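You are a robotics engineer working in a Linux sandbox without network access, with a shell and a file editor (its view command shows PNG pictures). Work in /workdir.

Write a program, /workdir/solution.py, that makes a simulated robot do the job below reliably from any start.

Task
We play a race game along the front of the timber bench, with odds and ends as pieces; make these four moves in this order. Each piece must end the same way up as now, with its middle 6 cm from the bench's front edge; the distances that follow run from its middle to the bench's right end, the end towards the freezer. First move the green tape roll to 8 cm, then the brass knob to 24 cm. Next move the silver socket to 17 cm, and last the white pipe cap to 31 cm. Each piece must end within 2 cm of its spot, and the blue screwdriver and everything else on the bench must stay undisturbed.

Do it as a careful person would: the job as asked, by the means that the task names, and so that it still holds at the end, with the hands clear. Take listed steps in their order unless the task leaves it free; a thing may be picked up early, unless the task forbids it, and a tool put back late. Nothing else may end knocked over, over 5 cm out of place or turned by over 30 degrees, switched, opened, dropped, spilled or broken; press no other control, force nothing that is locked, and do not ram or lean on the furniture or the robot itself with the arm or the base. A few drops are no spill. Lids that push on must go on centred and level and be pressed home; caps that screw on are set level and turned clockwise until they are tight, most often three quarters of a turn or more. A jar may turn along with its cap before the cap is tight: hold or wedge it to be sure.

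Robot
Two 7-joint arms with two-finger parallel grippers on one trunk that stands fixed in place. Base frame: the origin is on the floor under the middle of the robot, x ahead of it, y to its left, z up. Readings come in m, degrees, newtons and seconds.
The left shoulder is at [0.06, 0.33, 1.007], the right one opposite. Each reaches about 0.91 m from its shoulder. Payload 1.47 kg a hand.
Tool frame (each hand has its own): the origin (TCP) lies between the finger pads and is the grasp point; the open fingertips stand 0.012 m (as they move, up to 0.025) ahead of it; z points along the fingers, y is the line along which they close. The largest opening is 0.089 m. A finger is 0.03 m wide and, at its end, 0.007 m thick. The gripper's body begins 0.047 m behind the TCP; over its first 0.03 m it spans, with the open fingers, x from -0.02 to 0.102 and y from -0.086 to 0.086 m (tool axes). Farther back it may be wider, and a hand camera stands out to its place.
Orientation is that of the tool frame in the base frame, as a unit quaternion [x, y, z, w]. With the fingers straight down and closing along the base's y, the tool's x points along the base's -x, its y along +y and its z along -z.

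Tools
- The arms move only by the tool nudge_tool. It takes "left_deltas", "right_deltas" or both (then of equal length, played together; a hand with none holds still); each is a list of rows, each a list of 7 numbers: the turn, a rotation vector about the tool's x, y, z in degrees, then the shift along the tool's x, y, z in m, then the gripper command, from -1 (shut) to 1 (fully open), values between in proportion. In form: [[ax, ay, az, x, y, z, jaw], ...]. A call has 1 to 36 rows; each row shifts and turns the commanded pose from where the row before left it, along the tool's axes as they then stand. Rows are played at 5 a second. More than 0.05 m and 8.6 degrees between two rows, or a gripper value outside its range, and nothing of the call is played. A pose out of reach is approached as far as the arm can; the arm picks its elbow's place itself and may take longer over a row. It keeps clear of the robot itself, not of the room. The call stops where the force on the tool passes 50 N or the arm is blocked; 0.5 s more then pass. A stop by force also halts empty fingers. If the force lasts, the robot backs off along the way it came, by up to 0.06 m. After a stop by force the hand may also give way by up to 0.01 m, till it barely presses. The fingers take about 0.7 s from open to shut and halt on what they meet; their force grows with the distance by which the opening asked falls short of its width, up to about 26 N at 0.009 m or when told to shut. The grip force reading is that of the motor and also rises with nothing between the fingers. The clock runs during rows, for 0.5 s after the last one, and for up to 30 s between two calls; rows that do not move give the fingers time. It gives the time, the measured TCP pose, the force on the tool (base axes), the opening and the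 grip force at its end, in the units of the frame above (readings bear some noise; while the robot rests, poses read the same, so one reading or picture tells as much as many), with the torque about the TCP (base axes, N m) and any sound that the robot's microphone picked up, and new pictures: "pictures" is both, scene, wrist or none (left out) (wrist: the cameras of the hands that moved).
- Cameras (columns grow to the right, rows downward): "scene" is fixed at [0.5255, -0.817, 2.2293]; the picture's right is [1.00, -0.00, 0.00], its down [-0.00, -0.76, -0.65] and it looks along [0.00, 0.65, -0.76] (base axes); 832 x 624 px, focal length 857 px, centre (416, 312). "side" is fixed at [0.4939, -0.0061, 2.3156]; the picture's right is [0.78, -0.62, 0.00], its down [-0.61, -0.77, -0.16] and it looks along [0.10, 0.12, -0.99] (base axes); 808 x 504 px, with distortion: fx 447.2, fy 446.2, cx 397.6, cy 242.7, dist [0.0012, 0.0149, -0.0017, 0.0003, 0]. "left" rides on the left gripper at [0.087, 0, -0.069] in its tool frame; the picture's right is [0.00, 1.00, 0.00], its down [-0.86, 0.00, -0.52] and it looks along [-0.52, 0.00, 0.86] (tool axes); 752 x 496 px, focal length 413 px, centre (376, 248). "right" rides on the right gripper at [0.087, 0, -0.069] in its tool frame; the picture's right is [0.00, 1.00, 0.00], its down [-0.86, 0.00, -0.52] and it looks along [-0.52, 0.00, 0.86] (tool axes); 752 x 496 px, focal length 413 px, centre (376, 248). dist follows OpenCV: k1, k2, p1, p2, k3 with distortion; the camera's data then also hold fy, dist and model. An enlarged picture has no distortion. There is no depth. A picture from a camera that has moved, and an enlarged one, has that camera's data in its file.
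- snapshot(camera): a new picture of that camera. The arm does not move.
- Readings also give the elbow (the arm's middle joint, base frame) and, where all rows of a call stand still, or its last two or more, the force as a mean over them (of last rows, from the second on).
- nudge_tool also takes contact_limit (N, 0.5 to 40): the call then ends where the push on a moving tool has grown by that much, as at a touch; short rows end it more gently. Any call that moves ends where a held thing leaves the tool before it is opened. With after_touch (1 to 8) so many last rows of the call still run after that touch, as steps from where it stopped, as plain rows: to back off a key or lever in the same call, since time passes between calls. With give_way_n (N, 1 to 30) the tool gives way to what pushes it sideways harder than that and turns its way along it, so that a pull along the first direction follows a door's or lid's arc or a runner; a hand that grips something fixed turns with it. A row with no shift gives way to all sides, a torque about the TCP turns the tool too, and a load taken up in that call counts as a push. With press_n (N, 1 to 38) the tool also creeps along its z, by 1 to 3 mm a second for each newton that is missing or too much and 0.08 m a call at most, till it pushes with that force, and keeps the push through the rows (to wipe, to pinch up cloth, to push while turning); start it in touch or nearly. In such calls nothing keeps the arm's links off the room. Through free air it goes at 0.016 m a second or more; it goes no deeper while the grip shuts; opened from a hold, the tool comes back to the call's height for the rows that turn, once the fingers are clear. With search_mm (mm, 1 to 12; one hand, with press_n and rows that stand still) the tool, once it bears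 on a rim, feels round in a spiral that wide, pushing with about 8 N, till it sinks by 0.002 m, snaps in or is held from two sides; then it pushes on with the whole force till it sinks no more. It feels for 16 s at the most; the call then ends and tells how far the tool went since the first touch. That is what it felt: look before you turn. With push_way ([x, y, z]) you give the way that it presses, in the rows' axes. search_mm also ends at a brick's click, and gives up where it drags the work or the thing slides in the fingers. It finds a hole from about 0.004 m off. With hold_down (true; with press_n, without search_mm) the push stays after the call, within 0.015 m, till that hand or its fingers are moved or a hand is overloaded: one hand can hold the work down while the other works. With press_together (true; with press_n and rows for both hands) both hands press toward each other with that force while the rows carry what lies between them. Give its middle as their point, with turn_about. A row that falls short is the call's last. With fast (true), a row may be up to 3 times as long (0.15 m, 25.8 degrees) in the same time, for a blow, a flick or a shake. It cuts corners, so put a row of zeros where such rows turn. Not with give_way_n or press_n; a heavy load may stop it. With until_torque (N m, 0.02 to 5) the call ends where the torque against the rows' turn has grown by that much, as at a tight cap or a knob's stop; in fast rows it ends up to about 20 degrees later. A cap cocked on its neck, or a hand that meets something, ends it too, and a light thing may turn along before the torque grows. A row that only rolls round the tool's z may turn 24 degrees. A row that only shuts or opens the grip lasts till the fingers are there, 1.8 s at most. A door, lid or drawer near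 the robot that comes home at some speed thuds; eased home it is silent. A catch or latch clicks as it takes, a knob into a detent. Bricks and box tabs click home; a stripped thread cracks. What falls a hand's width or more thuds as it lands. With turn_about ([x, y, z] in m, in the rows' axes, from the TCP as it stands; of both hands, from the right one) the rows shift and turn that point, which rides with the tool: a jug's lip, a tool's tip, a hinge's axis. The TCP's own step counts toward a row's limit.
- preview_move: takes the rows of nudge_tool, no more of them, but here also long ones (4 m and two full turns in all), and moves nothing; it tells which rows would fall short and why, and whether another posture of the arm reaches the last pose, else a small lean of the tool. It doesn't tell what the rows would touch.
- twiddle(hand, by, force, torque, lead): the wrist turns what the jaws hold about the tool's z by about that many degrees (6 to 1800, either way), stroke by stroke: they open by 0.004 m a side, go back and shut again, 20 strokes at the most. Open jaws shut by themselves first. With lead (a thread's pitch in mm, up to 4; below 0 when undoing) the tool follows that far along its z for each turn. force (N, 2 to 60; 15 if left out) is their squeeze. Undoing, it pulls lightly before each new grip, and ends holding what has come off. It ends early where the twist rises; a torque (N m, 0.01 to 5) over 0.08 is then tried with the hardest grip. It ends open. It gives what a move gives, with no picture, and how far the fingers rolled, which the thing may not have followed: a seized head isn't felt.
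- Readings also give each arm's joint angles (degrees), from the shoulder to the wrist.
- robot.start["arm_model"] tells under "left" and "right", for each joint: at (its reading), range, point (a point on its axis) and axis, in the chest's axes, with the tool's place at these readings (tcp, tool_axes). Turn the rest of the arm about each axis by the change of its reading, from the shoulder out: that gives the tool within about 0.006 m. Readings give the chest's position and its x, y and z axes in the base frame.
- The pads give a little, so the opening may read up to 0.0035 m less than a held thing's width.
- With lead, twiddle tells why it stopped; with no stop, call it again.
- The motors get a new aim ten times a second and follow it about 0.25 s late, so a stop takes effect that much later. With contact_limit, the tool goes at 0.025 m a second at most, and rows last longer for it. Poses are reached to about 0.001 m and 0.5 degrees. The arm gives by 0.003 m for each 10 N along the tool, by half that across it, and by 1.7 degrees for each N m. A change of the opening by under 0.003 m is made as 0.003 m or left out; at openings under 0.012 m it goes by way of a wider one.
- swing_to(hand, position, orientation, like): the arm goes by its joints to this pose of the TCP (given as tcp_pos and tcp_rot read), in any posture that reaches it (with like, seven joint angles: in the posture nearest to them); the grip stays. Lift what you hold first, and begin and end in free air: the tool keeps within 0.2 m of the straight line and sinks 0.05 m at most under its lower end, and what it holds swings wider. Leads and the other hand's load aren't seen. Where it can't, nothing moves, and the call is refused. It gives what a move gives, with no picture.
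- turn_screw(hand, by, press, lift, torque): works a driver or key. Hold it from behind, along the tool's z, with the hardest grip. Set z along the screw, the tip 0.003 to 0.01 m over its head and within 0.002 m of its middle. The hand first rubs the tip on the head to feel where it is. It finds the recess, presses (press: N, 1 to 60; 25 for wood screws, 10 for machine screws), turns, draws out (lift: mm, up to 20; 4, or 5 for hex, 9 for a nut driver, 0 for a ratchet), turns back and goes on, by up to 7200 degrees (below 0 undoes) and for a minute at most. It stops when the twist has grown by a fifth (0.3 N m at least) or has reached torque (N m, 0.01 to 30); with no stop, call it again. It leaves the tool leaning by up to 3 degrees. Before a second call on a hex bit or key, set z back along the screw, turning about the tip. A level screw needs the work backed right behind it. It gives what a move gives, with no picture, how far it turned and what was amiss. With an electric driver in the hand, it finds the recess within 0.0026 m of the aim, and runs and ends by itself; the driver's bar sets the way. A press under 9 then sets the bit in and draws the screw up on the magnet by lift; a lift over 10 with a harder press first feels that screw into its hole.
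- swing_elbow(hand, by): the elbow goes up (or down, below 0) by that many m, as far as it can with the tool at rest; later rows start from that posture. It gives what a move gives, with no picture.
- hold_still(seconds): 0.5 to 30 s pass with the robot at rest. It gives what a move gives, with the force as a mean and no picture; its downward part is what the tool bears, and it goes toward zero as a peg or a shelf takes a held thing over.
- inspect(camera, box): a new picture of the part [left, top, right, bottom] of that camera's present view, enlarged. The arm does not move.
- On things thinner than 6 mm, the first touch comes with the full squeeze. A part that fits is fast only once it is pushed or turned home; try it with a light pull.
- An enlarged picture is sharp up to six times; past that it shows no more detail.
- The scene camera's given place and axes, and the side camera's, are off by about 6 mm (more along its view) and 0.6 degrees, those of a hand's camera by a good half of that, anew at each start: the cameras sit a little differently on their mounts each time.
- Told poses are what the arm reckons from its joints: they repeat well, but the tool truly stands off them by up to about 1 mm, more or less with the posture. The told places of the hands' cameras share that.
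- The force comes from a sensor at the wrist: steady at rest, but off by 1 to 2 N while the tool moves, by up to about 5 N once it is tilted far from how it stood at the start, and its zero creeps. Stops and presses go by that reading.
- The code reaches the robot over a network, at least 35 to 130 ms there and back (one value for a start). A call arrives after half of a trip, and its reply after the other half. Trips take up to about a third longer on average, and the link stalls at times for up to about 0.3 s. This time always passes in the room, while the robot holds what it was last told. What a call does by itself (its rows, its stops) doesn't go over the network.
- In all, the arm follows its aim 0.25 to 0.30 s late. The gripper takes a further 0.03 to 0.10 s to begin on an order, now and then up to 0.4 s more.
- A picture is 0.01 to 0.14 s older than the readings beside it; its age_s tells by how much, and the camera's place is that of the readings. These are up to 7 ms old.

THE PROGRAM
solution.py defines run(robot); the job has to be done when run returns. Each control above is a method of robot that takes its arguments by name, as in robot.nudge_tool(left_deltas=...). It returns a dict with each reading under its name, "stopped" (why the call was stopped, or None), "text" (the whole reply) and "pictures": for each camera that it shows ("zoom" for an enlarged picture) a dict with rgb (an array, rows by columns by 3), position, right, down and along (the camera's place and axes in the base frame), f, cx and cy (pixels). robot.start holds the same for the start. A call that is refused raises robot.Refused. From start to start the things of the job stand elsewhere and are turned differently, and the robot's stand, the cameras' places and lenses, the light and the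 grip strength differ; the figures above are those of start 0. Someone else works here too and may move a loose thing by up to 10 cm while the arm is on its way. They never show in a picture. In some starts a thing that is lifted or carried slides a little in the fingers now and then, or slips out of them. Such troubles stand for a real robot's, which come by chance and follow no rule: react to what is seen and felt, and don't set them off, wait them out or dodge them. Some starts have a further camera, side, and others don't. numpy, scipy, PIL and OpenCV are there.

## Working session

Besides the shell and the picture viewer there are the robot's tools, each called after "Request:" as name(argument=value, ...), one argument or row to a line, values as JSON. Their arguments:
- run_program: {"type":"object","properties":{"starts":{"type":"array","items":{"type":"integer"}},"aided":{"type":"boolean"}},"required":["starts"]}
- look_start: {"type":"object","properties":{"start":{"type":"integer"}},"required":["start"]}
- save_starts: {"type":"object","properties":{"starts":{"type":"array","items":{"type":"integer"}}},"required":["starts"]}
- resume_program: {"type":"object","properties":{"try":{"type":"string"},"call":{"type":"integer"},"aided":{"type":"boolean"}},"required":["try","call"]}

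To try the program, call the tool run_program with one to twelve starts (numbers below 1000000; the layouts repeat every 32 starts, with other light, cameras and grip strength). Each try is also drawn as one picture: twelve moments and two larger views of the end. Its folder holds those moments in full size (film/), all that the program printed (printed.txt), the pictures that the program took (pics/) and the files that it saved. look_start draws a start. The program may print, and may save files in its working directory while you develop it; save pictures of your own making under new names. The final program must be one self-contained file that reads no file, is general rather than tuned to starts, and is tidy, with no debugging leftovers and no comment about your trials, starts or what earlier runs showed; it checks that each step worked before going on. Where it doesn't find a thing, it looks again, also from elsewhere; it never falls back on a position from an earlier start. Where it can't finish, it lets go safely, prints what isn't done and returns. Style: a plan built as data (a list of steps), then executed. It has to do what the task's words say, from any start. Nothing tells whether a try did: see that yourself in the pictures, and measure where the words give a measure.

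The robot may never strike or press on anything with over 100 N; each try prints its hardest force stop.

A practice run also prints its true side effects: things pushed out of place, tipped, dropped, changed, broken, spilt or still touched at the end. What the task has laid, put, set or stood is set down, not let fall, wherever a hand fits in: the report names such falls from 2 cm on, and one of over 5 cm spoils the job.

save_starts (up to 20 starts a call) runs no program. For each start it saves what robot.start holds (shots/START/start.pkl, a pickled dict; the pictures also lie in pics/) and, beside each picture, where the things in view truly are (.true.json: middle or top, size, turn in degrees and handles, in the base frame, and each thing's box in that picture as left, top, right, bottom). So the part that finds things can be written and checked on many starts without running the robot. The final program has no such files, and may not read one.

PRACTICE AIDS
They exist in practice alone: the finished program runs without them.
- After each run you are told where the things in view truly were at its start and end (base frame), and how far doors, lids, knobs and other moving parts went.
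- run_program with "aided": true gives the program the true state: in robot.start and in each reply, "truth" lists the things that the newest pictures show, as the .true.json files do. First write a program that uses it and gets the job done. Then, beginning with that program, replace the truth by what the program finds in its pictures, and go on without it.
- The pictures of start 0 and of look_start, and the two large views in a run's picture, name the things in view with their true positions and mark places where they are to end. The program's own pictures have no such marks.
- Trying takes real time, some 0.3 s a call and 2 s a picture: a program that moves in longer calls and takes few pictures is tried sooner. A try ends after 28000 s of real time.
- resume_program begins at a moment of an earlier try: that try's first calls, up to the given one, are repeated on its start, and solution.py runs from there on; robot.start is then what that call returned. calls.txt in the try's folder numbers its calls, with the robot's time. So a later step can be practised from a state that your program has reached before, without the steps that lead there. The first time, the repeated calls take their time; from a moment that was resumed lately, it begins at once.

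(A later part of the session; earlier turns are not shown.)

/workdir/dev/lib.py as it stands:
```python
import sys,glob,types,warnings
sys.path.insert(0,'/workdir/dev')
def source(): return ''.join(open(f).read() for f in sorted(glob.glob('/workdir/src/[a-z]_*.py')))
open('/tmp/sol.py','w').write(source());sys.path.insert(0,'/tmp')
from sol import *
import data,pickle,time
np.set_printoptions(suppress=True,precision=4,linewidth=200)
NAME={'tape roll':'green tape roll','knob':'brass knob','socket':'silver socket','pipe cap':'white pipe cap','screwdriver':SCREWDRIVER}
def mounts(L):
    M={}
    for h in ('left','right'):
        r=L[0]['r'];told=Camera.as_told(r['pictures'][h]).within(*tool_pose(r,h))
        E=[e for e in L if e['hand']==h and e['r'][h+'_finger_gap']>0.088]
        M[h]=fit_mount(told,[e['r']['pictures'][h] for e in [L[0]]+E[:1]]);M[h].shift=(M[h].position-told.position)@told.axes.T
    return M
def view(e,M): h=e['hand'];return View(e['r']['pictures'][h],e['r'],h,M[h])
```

Request:
run_program(
  starts=[124,200,201,202,203,204,205,206,207,208,209,210],
  aided=true,
)

```text
start 124: the program ran to its end; ended at 122 s after 62 calls; force stops 0; side effects: none; picture: runs/014_start124/film.png
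truly, at the start (base frame, m): tape roll middle [0.637, -0.135, 1.08], turned -178.0 degrees; cabinet knob middle [0.64, -0.023, 1.083], turned -14.0 degrees; socket middle [0.692, 0.065, 1.085], turned 136.0 degrees; pipe cap middle [0.618, 0.054, 1.081], turned -10.0 degrees; screwdriver middle [0.691, 0.347, 1.085], turned -97.0 degrees
truly, at the end (base frame, m): tape roll middle [0.641, -0.262, 1.08], turned 173.0 degrees; cabinet knob middle [0.641, -0.101, 1.083], turned -15.0 degrees; socket middle [0.638, -0.171, 1.085], turned 136.0 degrees; pipe cap middle [0.64, -0.031, 1.081], turned -25.0 degrees; screwdriver middle [0.691, 0.347, 1.085], turned -97.0 degrees; screwdriver middle [0.61, 0.55, 1.085], turned -90.0 degrees
truly, parts that move: black chest second drawer slides from 0 (shut) to 213 (open) mm: 0 at the start, 0 to 0 on the way, 0 at the end; black chest third drawer slides from 0 (shut) to 213 (open) mm: 0 at the start, 0 to 0 on the way, 0 at the end; black chest bottom drawer slides from 0 (shut) to 213 (open) mm: 0 at the start, 0 to 0 on the way, 0 at the end; black chest fourth drawer slides from 0 (shut) to 213 (open) mm: 0 at the start, 0 to 0 on the way, 0 at the end; black chest top drawer slides from 0 (shut) to 213 (open) mm: 0 at the start, 0 to 0 on the way, 0 at the end
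All four pieces stand on their spots.
calls 62 clock 122.0 cpu 23 stops 0 awk 0 frame -0.02 [ 0.5791 -0.3417]

start 200: the program ran to its end; ended at 147 s after 67 calls; force stops 0; side effects: none; picture: runs/014_start200/film.png
truly, at the start (base frame, m): tape roll middle [0.667, -0.124, 1.08], turned -98.0 degrees; cabinet knob middle [0.614, 0.033, 1.083], turned 153.0 degrees; socket middle [0.687, 0.077, 1.085], turned -92.0 degrees; pipe cap middle [0.645, 0.132, 1.081], turned -43.0 degrees; screwdriver middle [0.63, 0.268, 1.085], turned -90.0 degrees
truly, at the end (base frame, m): tape roll middle [0.639, -0.309, 1.08], turned -108.0 degrees; cabinet knob middle [0.643, -0.15, 1.083], turned 154.0 degrees; socket middle [0.64, -0.219, 1.085], turned -102.0 degrees; pipe cap middle [0.641, -0.078, 1.081], turned -72.0 degrees; screwdriver middle [0.63, 0.268, 1.085], turned -90.0 degrees; screwdriver middle [0.61, 0.5, 1.085], turned -90.0 degrees
truly, parts that move: black chest second drawer slides from 0 (shut) to 213 (open) mm: 0 at the start, 0 to 0 on the way, 0 at the end; black chest third drawer slides from 0 (shut) to 213 (open) mm: 0 at the start, 0 to 0 on the way, 0 at the end; black chest bottom drawer slides from 0 (shut) to 213 (open) mm: 0 at the start, 0 to 0 on the way, 0 at the end; black chest fourth drawer slides from 0 (shut) to 213 (open) mm: 0 at the start, 0 to 0 on the way, 0 at the end; black chest top drawer slides from 0 (shut) to 213 (open) mm: 0 at the start, 0 to 0 on the way, 0 at the end
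All four pieces stand on their spots.
calls 67 clock 146.9 cpu 26 stops 0 awk 0 frame -0.01 [ 0.5796 -0.3882]

start 201: the program ran to its end; ended at 165 s after 69 calls; force stops 0; side effects: none; picture: runs/014_start201/film.png
truly, at the start (base frame, m): tape roll middle [0.668, -0.05, 1.08], turned -112.0 degrees; cabinet knob middle [0.609, 0.057, 1.083], turned -29.0 degrees; socket middle [0.697, 0.169, 1.085], turned -9.0 degrees; pipe cap middle [0.683, 0.38, 1.081], turned -73.0 degrees; screwdriver middle [0.621, 0.331, 1.085], turned -88.0 degrees; black chest second drawer middle [0.796, 0.11, 1.22], slid to 0.0 (shut 0.0, open 0.213)
truly, at the end (base frame, m): tape roll middle [0.639, -0.261, 1.08], turned -125.0 degrees; cabinet knob middle [0.64, -0.1, 1.083], turned -45.0 degrees; socket middle [0.639, -0.17, 1.085], turned -31.0 degrees; pipe cap middle [0.641, -0.03, 1.081], turned -79.0 degrees; screwdriver middle [0.621, 0.331, 1.085], turned -88.0 degrees; screwdriver middle [0.61, 0.55, 1.085], turned -90.0 degrees
truly, parts that move: black chest second drawer slides from 0 (shut) to 213 (open) mm: 0 at the start, 0 to 0 on the way, 0 at the end; black chest third drawer slides from 0 (shut) to 213 (open) mm: 0 at the start, 0 to 0 on the way, 0 at the end; black chest bottom drawer slides from 0 (shut) to 213 (open) mm: 0 at the start, 0 to 0 on the way, 0 at the end; black chest fourth drawer slides from 0 (shut) to 213 (open) mm: 0 at the start, 0 to 0 on the way, 0 at the end; black chest top drawer slides from 0 (shut) to 213 (open) mm: 0 at the start, 0 to 0 on the way, 0 at the end
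All four pieces stand on their spots.
calls 69 clock 164.6 cpu 27 stops 0 awk 1 frame -0.02 [ 0.5783 -0.3404]

start 202: the program ran to its end; ended at 144 s after 67 calls; force stops 0; side effects: none; picture: runs/014_start202/film.png
truly, at the start (base frame, m): tape roll middle [0.646, -0.141, 1.08], turned 171.0 degrees; cabinet knob middle [0.676, -0.233, 1.083], turned 65.0 degrees; socket middle [0.681, 0.206, 1.085], turned 156.0 degrees; pipe cap middle [0.654, 0.07, 1.081], turned 106.0 degrees; screwdriver middle [0.6, 0.234, 1.085], turned -95.0 degrees
truly, at the end (base frame, m): tape roll middle [0.642, -0.312, 1.08], turned 161.0 degrees; cabinet knob middle [0.642, -0.151, 1.083], turned 71.0 degrees; socket middle [0.643, -0.222, 1.085], turned 127.0 degrees; pipe cap middle [0.647, -0.083, 1.081], turned 99.0 degrees; screwdriver middle [0.6, 0.234, 1.085], turned -95.0 degrees; screwdriver middle [0.61, 0.5, 1.085], turned -90.0 degrees
truly, parts that move: black chest second drawer slides from 0 (shut) to 213 (open) mm: 0 at the start, 0 to 0 on the way, 0 at the end; black chest third drawer slides from 0 (shut) to 213 (open) mm: 0 at the start, 0 to 0 on the way, 0 at the end; black chest bottom drawer slides from 0 (shut) to 213 (open) mm: 0 at the start, 0 to 0 on the way, 0 at the end; black chest fourth drawer slides from 0 (shut) to 213 (open) mm: 0 at the start, 0 to 0 on the way, 0 at the end; black chest top drawer slides from 0 (shut) to 213 (open) mm: 0 at the start, 0 to 0 on the way, 0 at the end
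All four pieces stand on their spots.
calls 67 clock 144.5 cpu 26 stops 1 awk 0 frame -0.03 [ 0.5796 -0.3915]

start 203: the program ran to its end; ended at 152 s after 69 calls; force stops 0; side effects: none; picture: runs/014_start203/film.png
truly, at the start (base frame, m): tape roll middle [0.714, -0.171, 1.08], turned -11.0 degrees; cabinet knob middle [0.645, -0.034, 1.083], turned 114.0 degrees; socket middle [0.732, -0.017, 1.085], turned 31.0 degrees; pipe cap middle [0.744, 0.081, 1.081], turned 61.0 degrees; screwdriver middle [0.68, 0.185, 1.085], turned -90.0 degrees
truly, at the end (base frame, m): tape roll middle [0.69, -0.36, 1.08], turned -27.0 degrees; cabinet knob middle [0.691, -0.2, 1.083], turned 105.0 degrees; socket middle [0.691, -0.27, 1.085], turned 7.0 degrees; pipe cap middle [0.686, -0.129, 1.081], turned 41.0 degrees; screwdriver middle [0.68, 0.185, 1.085], turned -90.0 degrees; screwdriver middle [0.66, 0.45, 1.085], turned -90.0 degrees
truly, parts that move: black chest second drawer slides from 0 (shut) to 213 (open) mm: 0 at the start, 0 to 0 on the way, 0 at the end; black chest third drawer slides from 0 (shut) to 213 (open) mm: 0 at the start, 0 to 0 on the way, 0 at the end; black chest bottom drawer slides from 0 (shut) to 213 (open) mm: 0 at the start, 0 to 0 on the way, 0 at the end; black chest fourth drawer slides from 0 (shut) to 213 (open) mm: 0 at the start, 0 to 0 on the way, 0 at the end; black chest top drawer slides from 0 (shut) to 213 (open) mm: 0 at the start, 0 to 0 on the way, 0 at the end
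All four pieces stand on their spots.
calls 69 clock 152.1 cpu 27 stops 0 awk 0 frame -0.13 [ 0.6296 -0.4386]

start 204: the program ran to its end; ended at 135 s after 63 calls; force stops 0; side effects: none; picture: runs/014_start204/film.png
truly, at the start (base frame, m): tape roll middle [0.494, 0.378, 1.08], turned 148.0 degrees; cabinet knob middle [0.567, 0.323, 1.083], turned 153.0 degrees; socket middle [0.243, 0.617, 1.085], turned 33.0 degrees; pipe cap middle [0.375, 0.472, 1.081], turned -170.0 degrees; screwdriver middle [0.303, 0.629, 1.085], turned -45.0 degrees; black chest second drawer middle [0.485, 0.641, 1.22], slid to 0.0 (shut 0.0, open 0.213); black chest third drawer middle [0.486, 0.642, 1.305], slid to 0.0 (shut 0.0, open 0.213); black chest bottom drawer middle [0.484, 0.64, 1.126], slid to 0.0 (shut 0.0, open 0.213); black chest fourth drawer middle [0.489, 0.645, 1.377], slid to 0.0 (shut 0.0, open 0.213); black chest top drawer middle [0.489, 0.645, 1.436], slid to 0.0 (shut 0.0, open 0.213); ratchet strap middle [0.684, 0.528, 1.111], turned 45.0 degrees
truly, at the end (base frame, m): tape roll middle [0.636, 0.27, 1.08], turned 149.0 degrees; cabinet knob middle [0.523, 0.383, 1.083], turned 158.0 degrees; socket middle [0.571, 0.333, 1.085], turned 17.0 degrees; pipe cap middle [0.472, 0.431, 1.081], turned -170.0 degrees; screwdriver middle [0.303, 0.629, 1.085], turned -45.0 degrees; black chest second drawer middle [0.485, 0.641, 1.22], slid to 0.0 (shut 0.0, open 0.213); black chest third drawer middle [0.486, 0.642, 1.305], slid to 0.0 (shut 0.0, open 0.213); black chest bottom drawer middle [0.484, 0.64, 1.126], slid to 0.0 (shut 0.0, open 0.213); black chest fourth drawer middle [0.489, 0.645, 1.377], slid to 0.0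 (shut 0.0, open 0.213); black chest top drawer middle [0.489, 0.645, 1.436], slid to 0.0 (shut 0.0, open 0.213); ratchet strap middle [0.684, 0.528, 1.111], turned 45.0 degrees
truly, parts that move: black chest second drawer slides from 0 (shut) to 213 (open) mm: 0 at the start, 0 to 0 on the way, 0 at the end; black chest third drawer slides from 0 (shut) to 213 (open) mm: 0 at the start, 0 to 0 on the way, 0 at the end; black chest bottom drawer slides from 0 (shut) to 213 (open) mm: 0 at the start, 0 to 0 on the way, 0 at the end; black chest fourth drawer slides from 0 (shut) to 213 (open) mm: 0 at the start, 0 to 0 on the way, 0 at the end; black chest top drawer slides from 0 (shut) to 213 (open) mm: 0 at the start, 0 to 0 on the way, 0 at the end
All four pieces stand on their spots.
calls 63 clock 135.2 cpu 24 stops 0 awk 0 frame 44.97 [ 0.5786 -0.3388]

start 205: the program ran to its end; ended at 167 s after 70 calls; force stops 0; side effects: none; picture: runs/014_start205/film.png
truly, at the start (base frame, m): tape roll middle [0.674, 0.002, 1.079], turned -167.0 degrees; cabinet knob middle [0.713, 0.084, 1.083], turned -162.0 degrees; socket middle [0.648, 0.083, 1.085], turned -77.0 degrees; pipe cap middle [0.71, 0.228, 1.081], turned -90.0 degrees; screwdriver middle [0.652, 0.235, 1.085], turned 83.0 degrees
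truly, at the end (base frame, m): tape roll middle [0.692, -0.261, 1.08], turned -158.0 degrees; cabinet knob middle [0.69, -0.1, 1.083], turned 176.0 degrees; socket middle [0.692, -0.171, 1.085], turned -81.0 degrees; pipe cap middle [0.688, -0.031, 1.081], turned -100.0 degrees; screwdriver middle [0.652, 0.235, 1.085], turned 83.0 degrees
truly, parts that move: black chest second drawer slides from 0 (shut) to 213 (open) mm: 0 at the start, 0 to 0 on the way, 0 at the end; black chest third drawer slides from 0 (shut) to 213 (open) mm: 0 at the start, 0 to 0 on the way, 0 at the end; black chest bottom drawer slides from 0 (shut) to 213 (open) mm: 0 at the start, 0 to 0 on the way, 0 at the end; black chest fourth drawer slides from 0 (shut) to 213 (open) mm: 0 at the start, 0 to 0 on the way, 0 at the end; black chest top drawer slides from 0 (shut) to 213 (open) mm: 0 at the start, 0 to 0 on the way, 0 at the end
All four pieces stand on their spots.
calls 70 clock 166.5 cpu 27 stops 0 awk 0 frame -0.18 [ 0.631  -0.3386]

start 206: the program ran to its end; ended at 141 s after 65 calls; force stops 0; side effects: none; picture: runs/014_start206/film.png
truly, at the start (base frame, m): tape roll middle [0.587, -0.161, 1.08], turned -122.0 degrees; cabinet knob middle [0.558, -0.05, 1.083], turned -90.0 degrees; socket middle [0.618, 0.159, 1.085], turned 72.0 degrees; pipe cap middle [0.606, 0.216, 1.081], turned 28.0 degrees; screwdriver middle [0.548, 0.18, 1.085], turned -90.0 degrees; black chest third drawer middle [0.748, 0.06, 1.305], slid to 0.0 (shut 0.0, open 0.213)
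truly, at the end (base frame, m): tape roll middle [0.59, -0.31, 1.08], turned -132.0 degrees; cabinet knob middle [0.59, -0.151, 1.083], turned -90.0 degrees; socket middle [0.589, -0.221, 1.085], turned 37.0 degrees; pipe cap middle [0.591, -0.082, 1.081], turned 7.0 degrees; screwdriver middle [0.548, 0.18, 1.085], turned -90.0 degrees; screwdriver middle [0.56, 0.5, 1.085], turned -90.0 degrees; hardware pack middle [0.67, 0.5, 1.125], turned -76.0 degrees
truly, parts that move: black chest third drawer slides from 0 (shut) to 213 (open) mm: 0 at the start, 0 to 0 on the way, 0 at the end; black chest second drawer slides from 0 (shut) to 213 (open) mm: 0 at the start, 0 to 0 on the way, 0 at the end; black chest bottom drawer slides from 0 (shut) to 213 (open) mm: 0 at the start, 0 to 0 on the way, 0 at the end; black chest fourth drawer slides from 0 (shut) to 213 (open) mm: 0 at the start, 0 to 0 on the way, 0 at the end; black chest top drawer slides from 0 (shut) to 213 (open) mm: 0 at the start, 0 to 0 on the way, 0 at the end
All four pieces stand on their spots.
calls 65 clock 141.1 cpu 25 stops 2 awk 0 frame -0.05 [ 0.5289 -0.3911]

start 207: the program ran to its end; ended at 145 s after 66 calls; force stops 0; side effects: none; picture: runs/014_start207/film.png
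truly, at the start (base frame, m): tape roll middle [0.673, -0.112, 1.079], turned 131.0 degrees; cabinet knob middle [0.725, 0.0, 1.083], turned -43.0 degrees; socket middle [0.732, 0.075, 1.085], turned 69.0 degrees; pipe cap middle [0.732, 0.161, 1.081], turned -32.0 degrees; screwdriver middle [0.68, 0.28, 1.085], turned -90.0 degrees
truly, at the end (base frame, m): tape roll middle [0.69, -0.262, 1.08], turned 122.0 degrees; cabinet knob middle [0.689, -0.102, 1.083], turned -59.0 degrees; socket middle [0.692, -0.171, 1.085], turned 54.0 degrees; pipe cap middle [0.693, -0.033, 1.081], turned -41.0 degrees; screwdriver middle [0.68, 0.28, 1.085], turned -90.0 degrees
truly, parts that move: black chest second drawer slides from 0 (shut) to 213 (open) mm: 0 at the start, 0 to 0 on the way, 0 at the end; black chest bottom drawer slides from 0 (shut) to 213 (open) mm: 0 at the start, 0 to 0 on the way, 0 at the end; black chest third drawer slides from 0 (shut) to 213 (open) mm: 0 at the start, 0 to 0 on the way, 0 at the end; black chest fourth drawer slides from 0 (shut) to 213 (open) mm: 0 at the start, 0 to 0 on the way, 0 at the end; black chest top drawer slides from 0 (shut) to 213 (open) mm: 0 at the start, 0 to 0 on the way, 0 at the end
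All four pieces stand on their spots.
calls 66 clock 145.0 cpu 26 stops 0 awk 0 frame 0.15 [ 0.6294 -0.3431]

start 208: the program ran to its end; ended at 150 s after 66 calls; force stops 0; side effects: none; picture: runs/014_start208/film.png
truly, at the start (base frame, m): tape roll middle [0.615, -0.055, 1.08], turned 155.0 degrees; cabinet knob middle [0.548, 0.056, 1.083], turned 4.0 degrees; socket middle [0.571, 0.143, 1.085], turned 96.0 degrees; pipe cap middle [0.643, 0.347, 1.081], turned 174.0 degrees; screwdriver middle [0.561, 0.297, 1.085], turned 85.0 degrees; black chest second drawer middle [0.746, 0.11, 1.22], slid to 0.0 (shut 0.0, open 0.213); black chest third drawer middle [0.748, 0.11, 1.305], slid to 0.0 (shut 0.0, open 0.213)
truly, at the end (base frame, m): tape roll middle [0.584, -0.259, 1.08], turned 150.0 degrees; cabinet knob middle [0.586, -0.099, 1.083], turned 5.0 degrees; socket middle [0.585, -0.171, 1.085], turned 80.0 degrees; pipe cap middle [0.587, -0.029, 1.081], turned 168.0 degrees; screwdriver middle [0.561, 0.297, 1.085], turned 85.0 degrees; screwdriver middle [0.56, 0.55, 1.085], turned -90.0 degrees; hardware pack middle [0.67, 0.55, 1.125], turned -76.0 degrees
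truly, parts that move: black chest second drawer slides from 0 (shut) to 213 (open) mm: 0 at the start, 0 to 0 on the way, 0 at the end; black chest third drawer slides from 0 (shut) to 213 (open) mm: 0 at the start, 0 to 0 on the way, 0 at the end; black chest bottom drawer slides from 0 (shut) to 213 (open) mm: 0 at the start, 0 to 0 on the way, 0 at the end; black chest fourth drawer slides from 0 (shut) to 213 (open) mm: 0 at the start, 0 to 0 on the way, 0 at the end; black chest top drawer slides from 0 (shut) to 213 (open) mm: 0 at the start, 0 to 0 on the way, 0 at the end
All four pieces stand on their spots.
calls 66 clock 150.0 cpu 26 stops 0 awk 0 frame -0.5 [ 0.5269 -0.3348]

start 209: the program ran to its end; ended at 156 s after 67 calls; force stops 0; side effects: none; picture: runs/014_start209/film.png
truly, at the start (base frame, m): tape roll middle [0.695, -0.169, 1.079], turned 75.0 degrees; cabinet knob middle [0.675, 0.006, 1.083], turned -13.0 degrees; socket middle [0.734, -0.001, 1.085], turned 101.0 degrees; pipe cap middle [0.732, 0.263, 1.081], turned -151.0 degrees; screwdriver middle [0.67, 0.271, 1.085], turned -95.0 degrees
truly, at the end (base frame, m): tape roll middle [0.69, -0.31, 1.08], turned 65.0 degrees; cabinet knob middle [0.69, -0.15, 1.083], turned -18.0 degrees; socket middle [0.689, -0.22, 1.085], turned 91.0 degrees; pipe cap middle [0.689, -0.08, 1.081], turned -179.0 degrees; screwdriver middle [0.67, 0.271, 1.085], turned -95.0 degrees; screwdriver middle [0.66, 0.5, 1.085], turned -90.0 degrees
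truly, parts that move: black chest second drawer slides from 0 (shut) to 213 (open) mm: 0 at the start, 0 to 0 on the way, 0 at the end; black chest third drawer slides from 0 (shut) to 213 (open) mm: 0 at the start, 0 to 0 on the way, 0 at the end; black chest bottom drawer slides from 0 (shut) to 213 (open) mm: 0 at the start, 0 to 0 on the way, 0 at the end; black chest fourth drawer slides from 0 (shut) to 213 (open) mm: 0 at the start, 0 to 0 on the way, 0 at the end; black chest top drawer slides from 0 (shut) to 213 (open) mm: 0 at the start, 0 to 0 on the way, 0 at the end
All four pieces stand on their spots.
calls 67 clock 155.9 cpu 25 stops 0 awk 0 frame -0.03 [ 0.629  -0.3896]

start 210: the program ran to its end; ended at 153 s after 67 calls; force stops 0; side effects: none; picture: runs/014_start210/film.png
truly, at the start (base frame, m): tape roll middle [0.679, -0.141, 1.08], turned 34.0 degrees; cabinet knob middle [0.647, -0.038, 1.083], turned -124.0 degrees; socket middle [0.663, 0.084, 1.085], turned -79.0 degrees; pipe cap middle [0.693, 0.222, 1.081], turned -150.0 degrees; screwdriver middle [0.63, 0.237, 1.085], turned -90.0 degrees
truly, at the end (base frame, m): tape roll middle [0.627, -0.307, 1.08], turned 21.0 degrees; cabinet knob middle [0.634, -0.148, 1.083], turned -116.0 degrees; socket middle [0.631, -0.218, 1.085], turned -94.0 degrees; pipe cap middle [0.632, -0.076, 1.081], turned -160.0 degrees; screwdriver middle [0.63, 0.237, 1.085], turned -90.0 degrees; screwdriver middle [0.61, 0.5, 1.085], turned -90.0 degrees
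truly, parts that move: black chest second drawer slides from 0 (shut) to 213 (open) mm: 0 at the start, 0 to 0 on the way, 0 at the end; black chest third drawer slides from 0 (shut) to 213 (open) mm: 0 at the start, 0 to 0 on the way, 0 at the end; black chest bottom drawer slides from 0 (shut) to 213 (open) mm: 0 at the start, 0 to 0 on the way, 0 at the end; black chest fourth drawer slides from 0 (shut) to 213 (open) mm: 0 at the start, 0 to 0 on the way, 0 at the end; black chest top drawer slides from 0 (shut) to 213 (open) mm: 0 at the start, 0 to 0 on the way, 0 at the end
All four pieces stand on their spots.
calls 67 clock 152.8 cpu 26 stops 0 awk 0 frame -1.26 [ 0.5738 -0.3736]
```

```bash
cd /workdir; python dev/digest.py 014; grep -n "BENCH\|GUESS" runs/014_start210/dev.txt runs/014_start208/dev.txt runs/014_start202/dev.txt; grep "see " runs/014_start210/dev.txt | head -24; cat dev/t_bench.py; cat dev/data.py; cat dev/truth.py | head -30
```

```text
014_start124 snaps 17 j7min -176.0 err {'roll': 2.9, 'knob': 4.9, 'socket': 5.8, 'cap': 3.5, 'driver': 2.5}
014_start200 snaps 18 j7min -165.0 err {'roll': 1.9, 'knob': 3.3, 'socket': 2.6, 'cap': 3.6, 'driver': 1.0}
     #26 bring/travel knob [0.034, 0.421, 0.013]->[0.061, 0.355, 0.013] tilt 0
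014_start201 snaps 17 j7min -171.0 err {'roll': 5.6, 'knob': 4.1, 'socket': 4.3, 'cap': 2.4, 'driver': 2.2}
014_start202 snaps 18 j7min -165.0 err {'roll': 2.5, 'knob': 3.9, 'socket': 2.0, 'cap': 2.0, 'driver': 1.4}
     #14 bring/travel roll [0.066, 0.251, 0.01]->[0.059, 0.28, 0.01] tilt 0
     #60 carry/lower STOP the force on the tool changed by as much at [0.057, 0.311, 0.043] gap 0.0296 F[0.0, -0.0, -0.0]
014_start203 snaps 19 j7min -174.0 err {'roll': 2.4, 'knob': 4.9, 'socket': 6.1, 'cap': 5.0, 'driver': 2.8}
     #38 bring/travel socket [0.102, 0.423, 0.015]->[0.063, 0.466, 0.015] tilt 0
     #38 bring/travel socket [0.063, 0.466, 0.015]->[0.061, 0.469, 0.015] tilt 0
     #40 bring/travel socket [0.061, 0.469, 0.015]->[0.048, 0.484, 0.015] tilt 0
014_start204 snaps 17 j7min -136.0 err {'roll': 3.4, 'knob': 3.5, 'cap': 2.3, 'socket': 2.7, 'driver': 1.6}
014_start205 snaps 19 j7min -168.0 err {'roll': 5.0, 'knob': 2.1, 'cap': 2.4, 'driver': 3.8, 'socket': 0.9}
     #12 snap survey/search/view_of/picture
     #32 snap move/settle/attempt/look_for/search/view_of/picture
014_start206 snaps 17 j7min -173.0 err {'roll': 3.2, 'knob': 3.1, 'socket': 4.0, 'cap': 5.7, 'driver': 5.9}
     #20 carry/lower STOP the force on the tool changed by as much at [0.062, 0.08, 0.035] gap 0.0781 F[0.0, -1.0, 1.0]
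     #58 carry/lower STOP the force on the tool changed by as much at [0.059, 0.31, 0.042] gap 0.0295 F[-0.0, -0.0, 0.0]
014_start207 snaps 18 j7min -176.0 err {'roll': 1.9, 'knob': 2.7, 'socket': 247.7, 'cap': 4.7, 'driver': 1.6}
     #2 bring/travel socket [0.112, 0.419, 0.015]->[0.23, 0.202, 0.308] tilt 0
     #2 bring/travel socket [0.23, 0.202, 0.308]->[0.112, 0.419, 0.015] tilt 0
     #2 bring/travel socket [0.112, 0.419, 0.015]->[0.23, 0.202, 0.308] tilt 0
     #4 bring/travel socket [0.223, 0.2, 0.308]->[0.102, 0.415, 0.015] tilt 0
     #4 bring/travel socket [0.102, 0.415, 0.015]->[0.223, 0.2, 0.308] tilt 0
     #4 bring/travel socket [0.223, 0.2, 0.308]->[0.102, 0.415, 0.015] tilt 0
     #4 bring/travel socket [0.102, 0.415, 0.015]->[0.223, 0.2, 0.308] tilt 0
     #6 park/travel socket [0.223, 0.2, 0.308]->[0.102, 0.415, 0.015] tilt 0
     #7 bring/travel socket [0.102, 0.415, 0.015]->[0.223, 0.2, 0.308] tilt 0
     #7 bring/travel socket [0.223, 0.2, 0.308]->[0.102, 0.415, 0.015] tilt 0
     #7 bring/travel socket [0.102, 0.415, 0.015]->[0.223, 0.2, 0.308] tilt 0
     #9 bring/travel socket [0.223, 0.2, 0.308]->[0.102, 0.415, 0.015] tilt 0
     #12 bring/travel socket [0.103, 0.416, 0.015]->[0.223, 0.201, 0.308] tilt 0
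     #12 bring/travel socket [0.223, 0.201, 0.308]->[0.103, 0.416, 0.015] tilt 0
     #12 bring/travel socket [0.103, 0.416, 0.015]->[0.223, 0.201, 0.308] tilt 0
     #14 bring/travel socket [0.223, 0.201, 0.308]->[0.103, 0.416, 0.015] tilt 0
     #14 bring/travel socket [0.103, 0.416, 0.015]->[0.223, 0.201, 0.308] tilt 0
     #14 bring/travel socket [0.223, 0.201, 0.308]->[0.103, 0.416, 0.015] tilt 0
     #14 bring/travel socket [0.103, 0.416, 0.015]->[0.223, 0.201, 0.308] tilt 0
     #16 bring/travel socket [0.223, 0.201, 0.308]->[0.103, 0.416, 0.015] tilt 0
     #16 bring/travel socket [0.103, 0.416, 0.015]->[0.223, 0.201, 0.308] tilt 0
     #17 attempt/take socket [0.223, 0.201, 0.308]->[0.103, 0.416, 0.015] tilt 0
     #17 attempt/take socket [0.103, 0.416, 0.015]->[0.223, 0.201, 0.308] tilt 0
     #18 take/set_gap socket [0.223, 0.201, 0.308]->[0.103, 0.416, 0.015] tilt 0
     #18 take/set_gap socket [0.103, 0.416, 0.015]->[0.223, 0.201, 0.308] tilt 0
     #21 let_go/set_gap socket [0.223, 0.201, 0.308]->[0.103, 0.416, 0.015] tilt 0
     #21 let_go/set_gap socket [0.103, 0.416, 0.015]->[0.223, 0.201, 0.308] tilt 0
     #22 attempt/let_go socket [0.223, 0.201, 0.308]->[0.103, 0.416, 0.015] tilt 0
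     #22 attempt/let_go socket [0.103, 0.416, 0.015]->[0.223, 0.201, 0.308] tilt 0
     #22 attempt/let_go socket [0.223, 0.201, 0.308]->[0.103, 0.416, 0.015] tilt 0
     #22 attempt/let_go socket [0.103, 0.416, 0.015]->[0.223, 0.201, 0.308] tilt 0
     #24 bring/travel socket [0.223, 0.201, 0.308]->[0.103, 0.416, 0.015] tilt 0
     #24 bring/travel socket [0.103, 0.416, 0.015]->[0.223, 0.201, 0.308] tilt 0
     #24 bring/travel socket [0.223, 0.201, 0.308]->[0.103, 0.416, 0.015] tilt 0
     #24 bring/travel socket [0.103, 0.416, 0.015]->[0.223, 0.201, 0.308] tilt 0
     #25 snap see socket q1.00 err -120.1  216.2
     #26 bring/travel socket [0.223, 0.201, 0.308]->[0.103, 0.416, 0.015] tilt 0
     #26 bring/travel socket [0.103, 0.416, 0.015]->[0.223, 0.201, 0.308] tilt 0
     #26 bring/travel socket [0.223, 0.201, 0.308]->[0.103, 0.416, 0.015] tilt 0
     #26 bring/travel socket [0.103, 0.416, 0.015]->[0.223, 0.201, 0.308] tilt 0
     #27 snap see socket q0.91 err -118.7  217.4
     #28 bring/travel socket [0.223, 0.201, 0.308]->[0.103, 0.416, 0.015] tilt 0
     #28 bring/travel socket [0.103, 0.416, 0.015]->[0.223, 0.201, 0.308] tilt 0
     #29 attempt/take socket [0.223, 0.201, 0.308]->[0.103, 0.416, 0.015] tilt 0
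     #29 attempt/take socket [0.103, 0.416, 0.015]->[0.223, 0.201, 0.308] tilt 0
     #30 take/set_gap socket [0.223, 0.201, 0.308]->[0.103, 0.416, 0.015] tilt 0
     #30 take/set_gap socket [0.103, 0.416, 0.015]->[0.223, 0.201, 0.308] tilt 0
     #33 let_go/set_gap socket [0.223, 0.201, 0.308]->[0.103, 0.416, 0.015] tilt 0
     #33 let_go/set_gap socket [0.103, 0.416, 0.015]->[0.223, 0.201, 0.308] tilt 0
     #34 attempt/let_go socket [0.223, 0.201, 0.308]->[0.103, 0.416, 0.015] tilt 0
     #34 attempt/let_go socket [0.103, 0.416, 0.015]->[0.223, 0.201, 0.308] tilt 0
     #34 attempt/let_go socket [0.223, 0.201, 0.308]->[0.103, 0.416, 0.015] tilt 0
     #34 attempt/let_go socket [0.103, 0.416, 0.015]->[0.223, 0.201, 0.308] tilt 0
     #36 bring/travel socket [0.223, 0.201, 0.308]->[0.103, 0.416, 0.015] tilt 0
     #36 bring/travel socket [0.103, 0.416, 0.015]->[0.223, 0.201, 0.308] tilt 0
     #36 bring/travel socket [0.223, 0.201, 0.308]->[0.103, 0.416, 0.015] tilt 0
     #36 bring/travel socket [0.103, 0.416, 0.015]->[0.223, 0.201, 0.308] tilt 0
     #37 snap see socket q1.00 err -119.5  216.3
     #38 bring/travel socket [0.223, 0.201, 0.308]->[0.103, 0.416, 0.015] tilt 0
     #38 bring/travel socket [0.103, 0.416, 0.015]->[0.223, 0.201, 0.308] tilt 0
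     #38 bring/travel socket [0.223, 0.201, 0.308]->[0.103, 0.416, 0.015] tilt 0
     #38 bring/travel socket [0.103, 0.416, 0.015]->[0.223, 0.201, 0.308] tilt 0
     #39 snap see socket q0.90 err -120.1  215.4
     #40 bring/travel socket [0.223, 0.201, 0.308]->[0.103, 0.416, 0.015] tilt 0
     #40 bring/travel socket [0.103, 0.416, 0.015]->[0.223, 0.201, 0.308] tilt 0
     #41 attempt/take socket [0.223, 0.201, 0.308]->[0.103, 0.416, 0.015] tilt 0
     #41 attempt/take socket [0.103, 0.416, 0.015]->[0.223, 0.201, 0.308] tilt 0
     #42 take/set_gap socket [0.223, 0.201, 0.308]->[0.103, 0.417, 0.015] tilt 0
     #42 take/set_gap socket [0.103, 0.417, 0.015]->[0.223, 0.201, 0.308] tilt 0
     #45 let_go/set_gap socket [0.223, 0.201, 0.308]->[0.062, 0.17, 0.015] tilt 0
     #45 let_go/set_gap socket [0.062, 0.17, 0.015]->[0.223, 0.201, 0.308] tilt 0
     #46 attempt/let_go socket [0.223, 0.201, 0.308]->[0.062, 0.17, 0.015] tilt 0
     #46 attempt/let_go socket [0.062, 0.17, 0.015]->[0.223, 0.201, 0.308] tilt 0
     #46 attempt/let_go socket [0.223, 0.201, 0.308]->[0.062, 0.17, 0.015] tilt 0
     #46 attempt/let_go socket [0.062, 0.17, 0.015]->[0.223, 0.201, 0.308] tilt 0
     #47 snap see socket q0.93 err -159.9  -30.4
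     #48 park/travel socket [0.223, 0.201, 0.308]->[0.062, 0.17, 0.015] tilt 0
     #49 bring/travel socket [0.062, 0.17, 0.015]->[0.223, 0.201, 0.308] tilt 0
     #49 bring/travel socket [0.223, 0.201, 0.308]->[0.062, 0.17, 0.015] tilt 0
     #49 bring/travel socket [0.062, 0.17, 0.015]->[0.223, 0.201, 0.308] tilt 0
     #51 bring/travel socket [0.223, 0.201, 0.308]->[0.062, 0.17, 0.015] tilt 0
     #51 bring/travel cap [0.103, 0.502, 0.011]->[0.082, 0.55, 0.011] tilt 0
     #51 bring/travel socket [0.062, 0.17, 0.015]->[0.223, 0.201, 0.308] tilt 0
     #53 bring/travel socket [0.223, 0.201, 0.308]->[0.062, 0.17, 0.015] tilt 0
     #60 let_go/set_gap socket [0.223, 0.201, 0.308]->[0.062, 0.17, 0.015] tilt 0
     #60 let_go/set_gap socket [0.062, 0.17, 0.015]->[0.223, 0.201, 0.308] tilt 0
     #61 attempt/let_go socket [0.223, 0.201, 0.308]->[0.062, 0.17, 0.015] tilt 0
     #61 attempt/let_go socket [0.062, 0.17, 0.015]->[0.223, 0.201, 0.308] tilt 0
     #61 attempt/let_go socket [0.223, 0.201, 0.308]->[0.062, 0.17, 0.015] tilt 0
     #61 attempt/let_go socket [0.062, 0.17, 0.015]->[0.223, 0.201, 0.308] tilt 0
     #62 snap see socket q0.86 err -163.8  -28.5
     #63 park/travel socket [0.223, 0.201, 0.308]->[0.062, 0.17, 0.015] tilt 0
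     #64 bring/travel socket [0.062, 0.17, 0.015]->[0.223, 0.201, 0.308] tilt 0
     #64 bring/travel socket [0.223, 0.201, 0.308]->[0.062, 0.17, 0.015] tilt 0
     #64 bring/travel socket [0.062, 0.17, 0.015]->[0.223, 0.201, 0.308] tilt 0
     #65 snap see socket q0.97 err -160.4  -30.4
     #66 park/travel socket [0.223, 0.201, 0.308]->[0.062, 0.17, 0.015] tilt 0
014_start208 snaps 17 j7min -167.0 err {'roll': 3.1, 'knob': 6.4, 'socket': 3.0, 'cap': 2.3, 'driver': 3.0}
014_start209 snaps 17 j7min -175.0 err {'roll': 3.8, 'knob': 2.0, 'socket': 2.5, 'cap': 2.5, 'driver': 3.4}
014_start210 snaps 18 j7min -169.0 err {'roll': 3.8, 'knob': 8.0, 'socket': 8.2, 'cap': 4.3, 'driver': 1.0}
     #26 bring/travel knob [0.074, 0.35, 0.013]->[0.103, 0.299, 0.014] tilt 0
     #26 bring/travel knob [0.103, 0.299, 0.014]->[0.117, 0.273, 0.013] tilt 0
     #27 snap see knob q0.74 err -4.8  6.4
     #53 snap see knob q0.86 err -5.9  3.9
     #63 snap see socket q0.78 err -7.1  4.2
runs/014_start210/dev.txt:1:   GUESS 0.91 [ 0.5781 -0.3887]
runs/014_start210/dev.txt:5:   BENCH -0.76 [ 0.583  -0.3815] (np.float64(0.6415364995811681),)
runs/014_start210/dev.txt:13:   BENCH -1.26 [ 0.5738 -0.3736] (np.float64(0.3376231450941041),)
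runs/014_start208/dev.txt:1:   GUESS -0.39 [ 0.5367 -0.3382]
runs/014_start208/dev.txt:5:   BENCH 0.04 [ 0.5298 -0.3413] (np.float64(0.6480398234971207),)
runs/014_start208/dev.txt:13:   BENCH -0.5 [ 0.5269 -0.3348] (np.float64(0.5024726476151259),)
runs/014_start202/dev.txt:1:   GUESS 0.57 [ 0.5726 -0.4059]
runs/014_start202/dev.txt:5:   BENCH -0.42 [ 0.5809 -0.3868] (np.float64(0.6318322995100348),)
runs/014_start202/dev.txt:13:   BENCH -0.03 [ 0.5796 -0.3915] (np.float64(0.5986865549602614),)
      see green tape roll [0.1109 0.2478] q0.77 err [2.8 0.1] 
      see brass knob [0.0768 0.3509] q0.97 err [2.9 1. ] 
      see green tape roll [0.1048 0.2493] q0.72 err [-3.4  1.6] 
      see brass knob [0.072  0.3501] q0.97 err [-1.9  0.2] 
      see silver socket [0.0884 0.4726] q0.99 err [1.2 0.4] 
      see silver socket [0.0824 0.4731] q0.97 err [-4.8  0.9] 
      see white pipe cap [0.1124 0.6101] q0.98 err [-1.7 -0.8] 
      see driver [ 0.05   0.675 -1.572] q1.00 err [-0.6 -0.8] 
      see green tape roll [0.1102 0.2474] q0.80 err [ 2.  -0.3] 
      see brass knob [0.0766 0.3502] q0.96 err [2.7 0.3] 
      see green tape roll [0.1082 0.2481] q0.87 err [0.  0.4] 
      see green tape roll [0.0594 0.0809] q0.93 err [-0.4  0.4] 
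      see brass knob [0.0748 0.3504] q0.97 err [0.9 0.5] 
      see silver socket [0.0902 0.4739] q0.99 err [3.  1.7] 
      see brass knob [0.1118 0.2793] q0.74 err [-4.8  6.4] 
      see silver socket [0.089  0.4729] q0.99 err [1.8 0.6] 
      see brass knob [0.1158 0.2735] q0.67 err [-0.8  0.6] 
      see brass knob [0.0628 0.2403] q0.90 err [-0.5  0.6] 
      see brass knob [0.0628 0.2404] q1.00 err [-0.6  0.8] 
      see silver socket [0.0898 0.4738] q0.99 err [2.6 1.6] 
      see silver socket [0.087  0.4719] q0.97 err [-0.2 -0.3] 
      see white pipe cap [0.1154 0.6117] q0.90 err [1.3 0.9] 
      see green tape roll [0.0577 0.0813] q0.67 err [-2.2  0.8] 
      see brass knob [0.0646 0.2412] q0.71 err [1.3 1.5] 
from lib import *
import warnings;warnings.simplefilter('ignore')
draw='-d' in sys.argv;keys=[a for a in sys.argv[1:] if a!='-d']
for run in data.runs():
    if '008' in run or (keys and not any(a in run for a in keys)): continue
    s,F,L=data.entries(run);M=mounts(L)
    G=guess_bench([L[0]['r']['pictures'][k] for k in ('scene','left','right')])
    E=[e for e in L if e['tag'] in ('first','survey','survey/view_of/picture')];V=[view(e,M) for e in E]
    def err(G): return np.r_[np.degrees(G.numbers[0]-F.numbers[0]),(F.from_base(G.to_base([[0.06,0.08,0],[0.06,0.7,0]]))-[[0.06,0.08,0],[0.06,0.7,0]])[:,:2].ravel()[:3]*1000].round(1)
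    G1,a=fit_bench(G,V[:1]);G2,c=fit_bench(G1,V[1:]);G3,d=fit_bench(G1,V[1:2])
    print(s,[(m.shift*1000).round(1).tolist() for m in M.values()],err(G),err(G1),f'{a:.2f}',err(G2),f'{c:.2f}',err(G3),f'{d:.2f}',flush=True)
    if draw:
        T=[]
        for v in V[:4]:
            im=v.camera.picture['rgb'][:,:,::-1].copy();cam=v.camera.within(F.origin,F.axes)
            for a,b in EDGES_ALONG+EDGES_ACROSS:
                for p in cam.pixels(np.linspace(a,b,40)):
                    if np.abs(p).max()<2000: cv2.circle(im,tuple(int(round(x)) for x in p),1,(0,255,0),-1)
            T.append(im)
        cv2.imwrite('viz/b.png',np.vstack([np.hstack(T[:2]),np.hstack(T[2:4])]))
"""Cache of logged wrist pictures with true frames, true places and finger calibration."""
import sys;sys.path.insert(0,'/workdir/dev')
import glob,pickle,os,re,numpy as np,cv2
import truth
from plan import Frame
TN={'tape roll':'tape roll','cabinet knob':'knob','socket':'socket','pipe cap':'pipe cap','screwdriver':'screwdriver'}
def runs(): return sorted(os.path.dirname(f) for f in glob.glob('/workdir/runs/*/log.pkl'))
def entries(run):
    s=int(re.search(r'start(\d+)',run).group(1));F=Frame(*truth.bench(s))
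    L=pickle.load(open(run+'/log.pkl','rb'))
    for e in L:
        for p in e['r']['pictures'].values(): p['rgb']=cv2.imdecode(p['rgb'],1)
        e['true']={}
        for t in e['r'].get('truth') or []:
            if t['name'] in TN and 'centre' in t:
                c=F.from_base(t['centre'])
                if c[1]<0.8 and c[0]<0.15 and c[2]>0: e['true'][TN[t['name']]]=dict(at=c[:2],lift=c[2]-t['size'][2]/2,yaw=t['yaw']-np.degrees(F.numbers[0]),tilt=t['tilt'])
    return s,F,L
import pickle,json,glob,numpy as np
C=pickle.load(open('/workdir/dev/coarse.pkl','rb'))
def bench(s):
    s%=32
    yaw,u,v=C[s]
    if s+32 in C: yaw,u,v=(np.array(C[s])+C[s+32])/2
    yaw=np.radians(round(np.degrees(yaw)/45)*45);u=round((u-0.53)/0.05)*0.05+0.53;v=round((v+0.34)/0.05)*0.05-0.34
    if s==27:u=0.63
    if s==26:v=-0.34
    if s==31:v=-0.34
    return yaw,u,v
def tob(s,p):
    yaw,u,v=bench(s);c,sn=np.cos(yaw),np.sin(yaw)
    return np.array([c*p[0]+sn*p[1]-u,-sn*p[0]+c*p[1]-v])
NAMES={'tape roll':'tape','cabinet knob':'knob','socket':'socket','pipe cap':'cap','screwdriver':'driver'}
def things(s):
    T={}
    for t in json.load(open(f'/workdir/shots/{s%32}/pics/000_scene.true.json'))['things']+[t for f in glob.glob(f'/workdir/shots/{s%32}/pics/*.true.json') for t in json.load(open(f))['things']]:
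        if t['name'] in NAMES and NAMES[t['name']] not in T:
            T[NAMES[t['name']]]=np.r_[tob(s,t['centre']),t['yaw']-np.degrees(bench(s)[0])]
    return T
GOAL={'tape':0.08,'knob':0.24,'socket':0.17,'cap':0.31};RAD={'tape':0.04,'knob':0.016,'socket':0.017,'cap':0.016}
if __name__=='__main__':
    for s in range(32):
        T=things(s);b=bench(s);o=list(GOAL);w=[]
        for i,n in enumerate(o):
            for m in o[i+1:]:
                g=np.hypot(*(T[m][:2]-[0.06,GOAL[n]]))-RAD[n]-RAD[m]
                if g<0.025:w.append(f'{n} goal/{m} gap {g*1000:.0f}')
            d=np.hypot(*(T[n][:2]-[0.06,GOAL[n]]))
```

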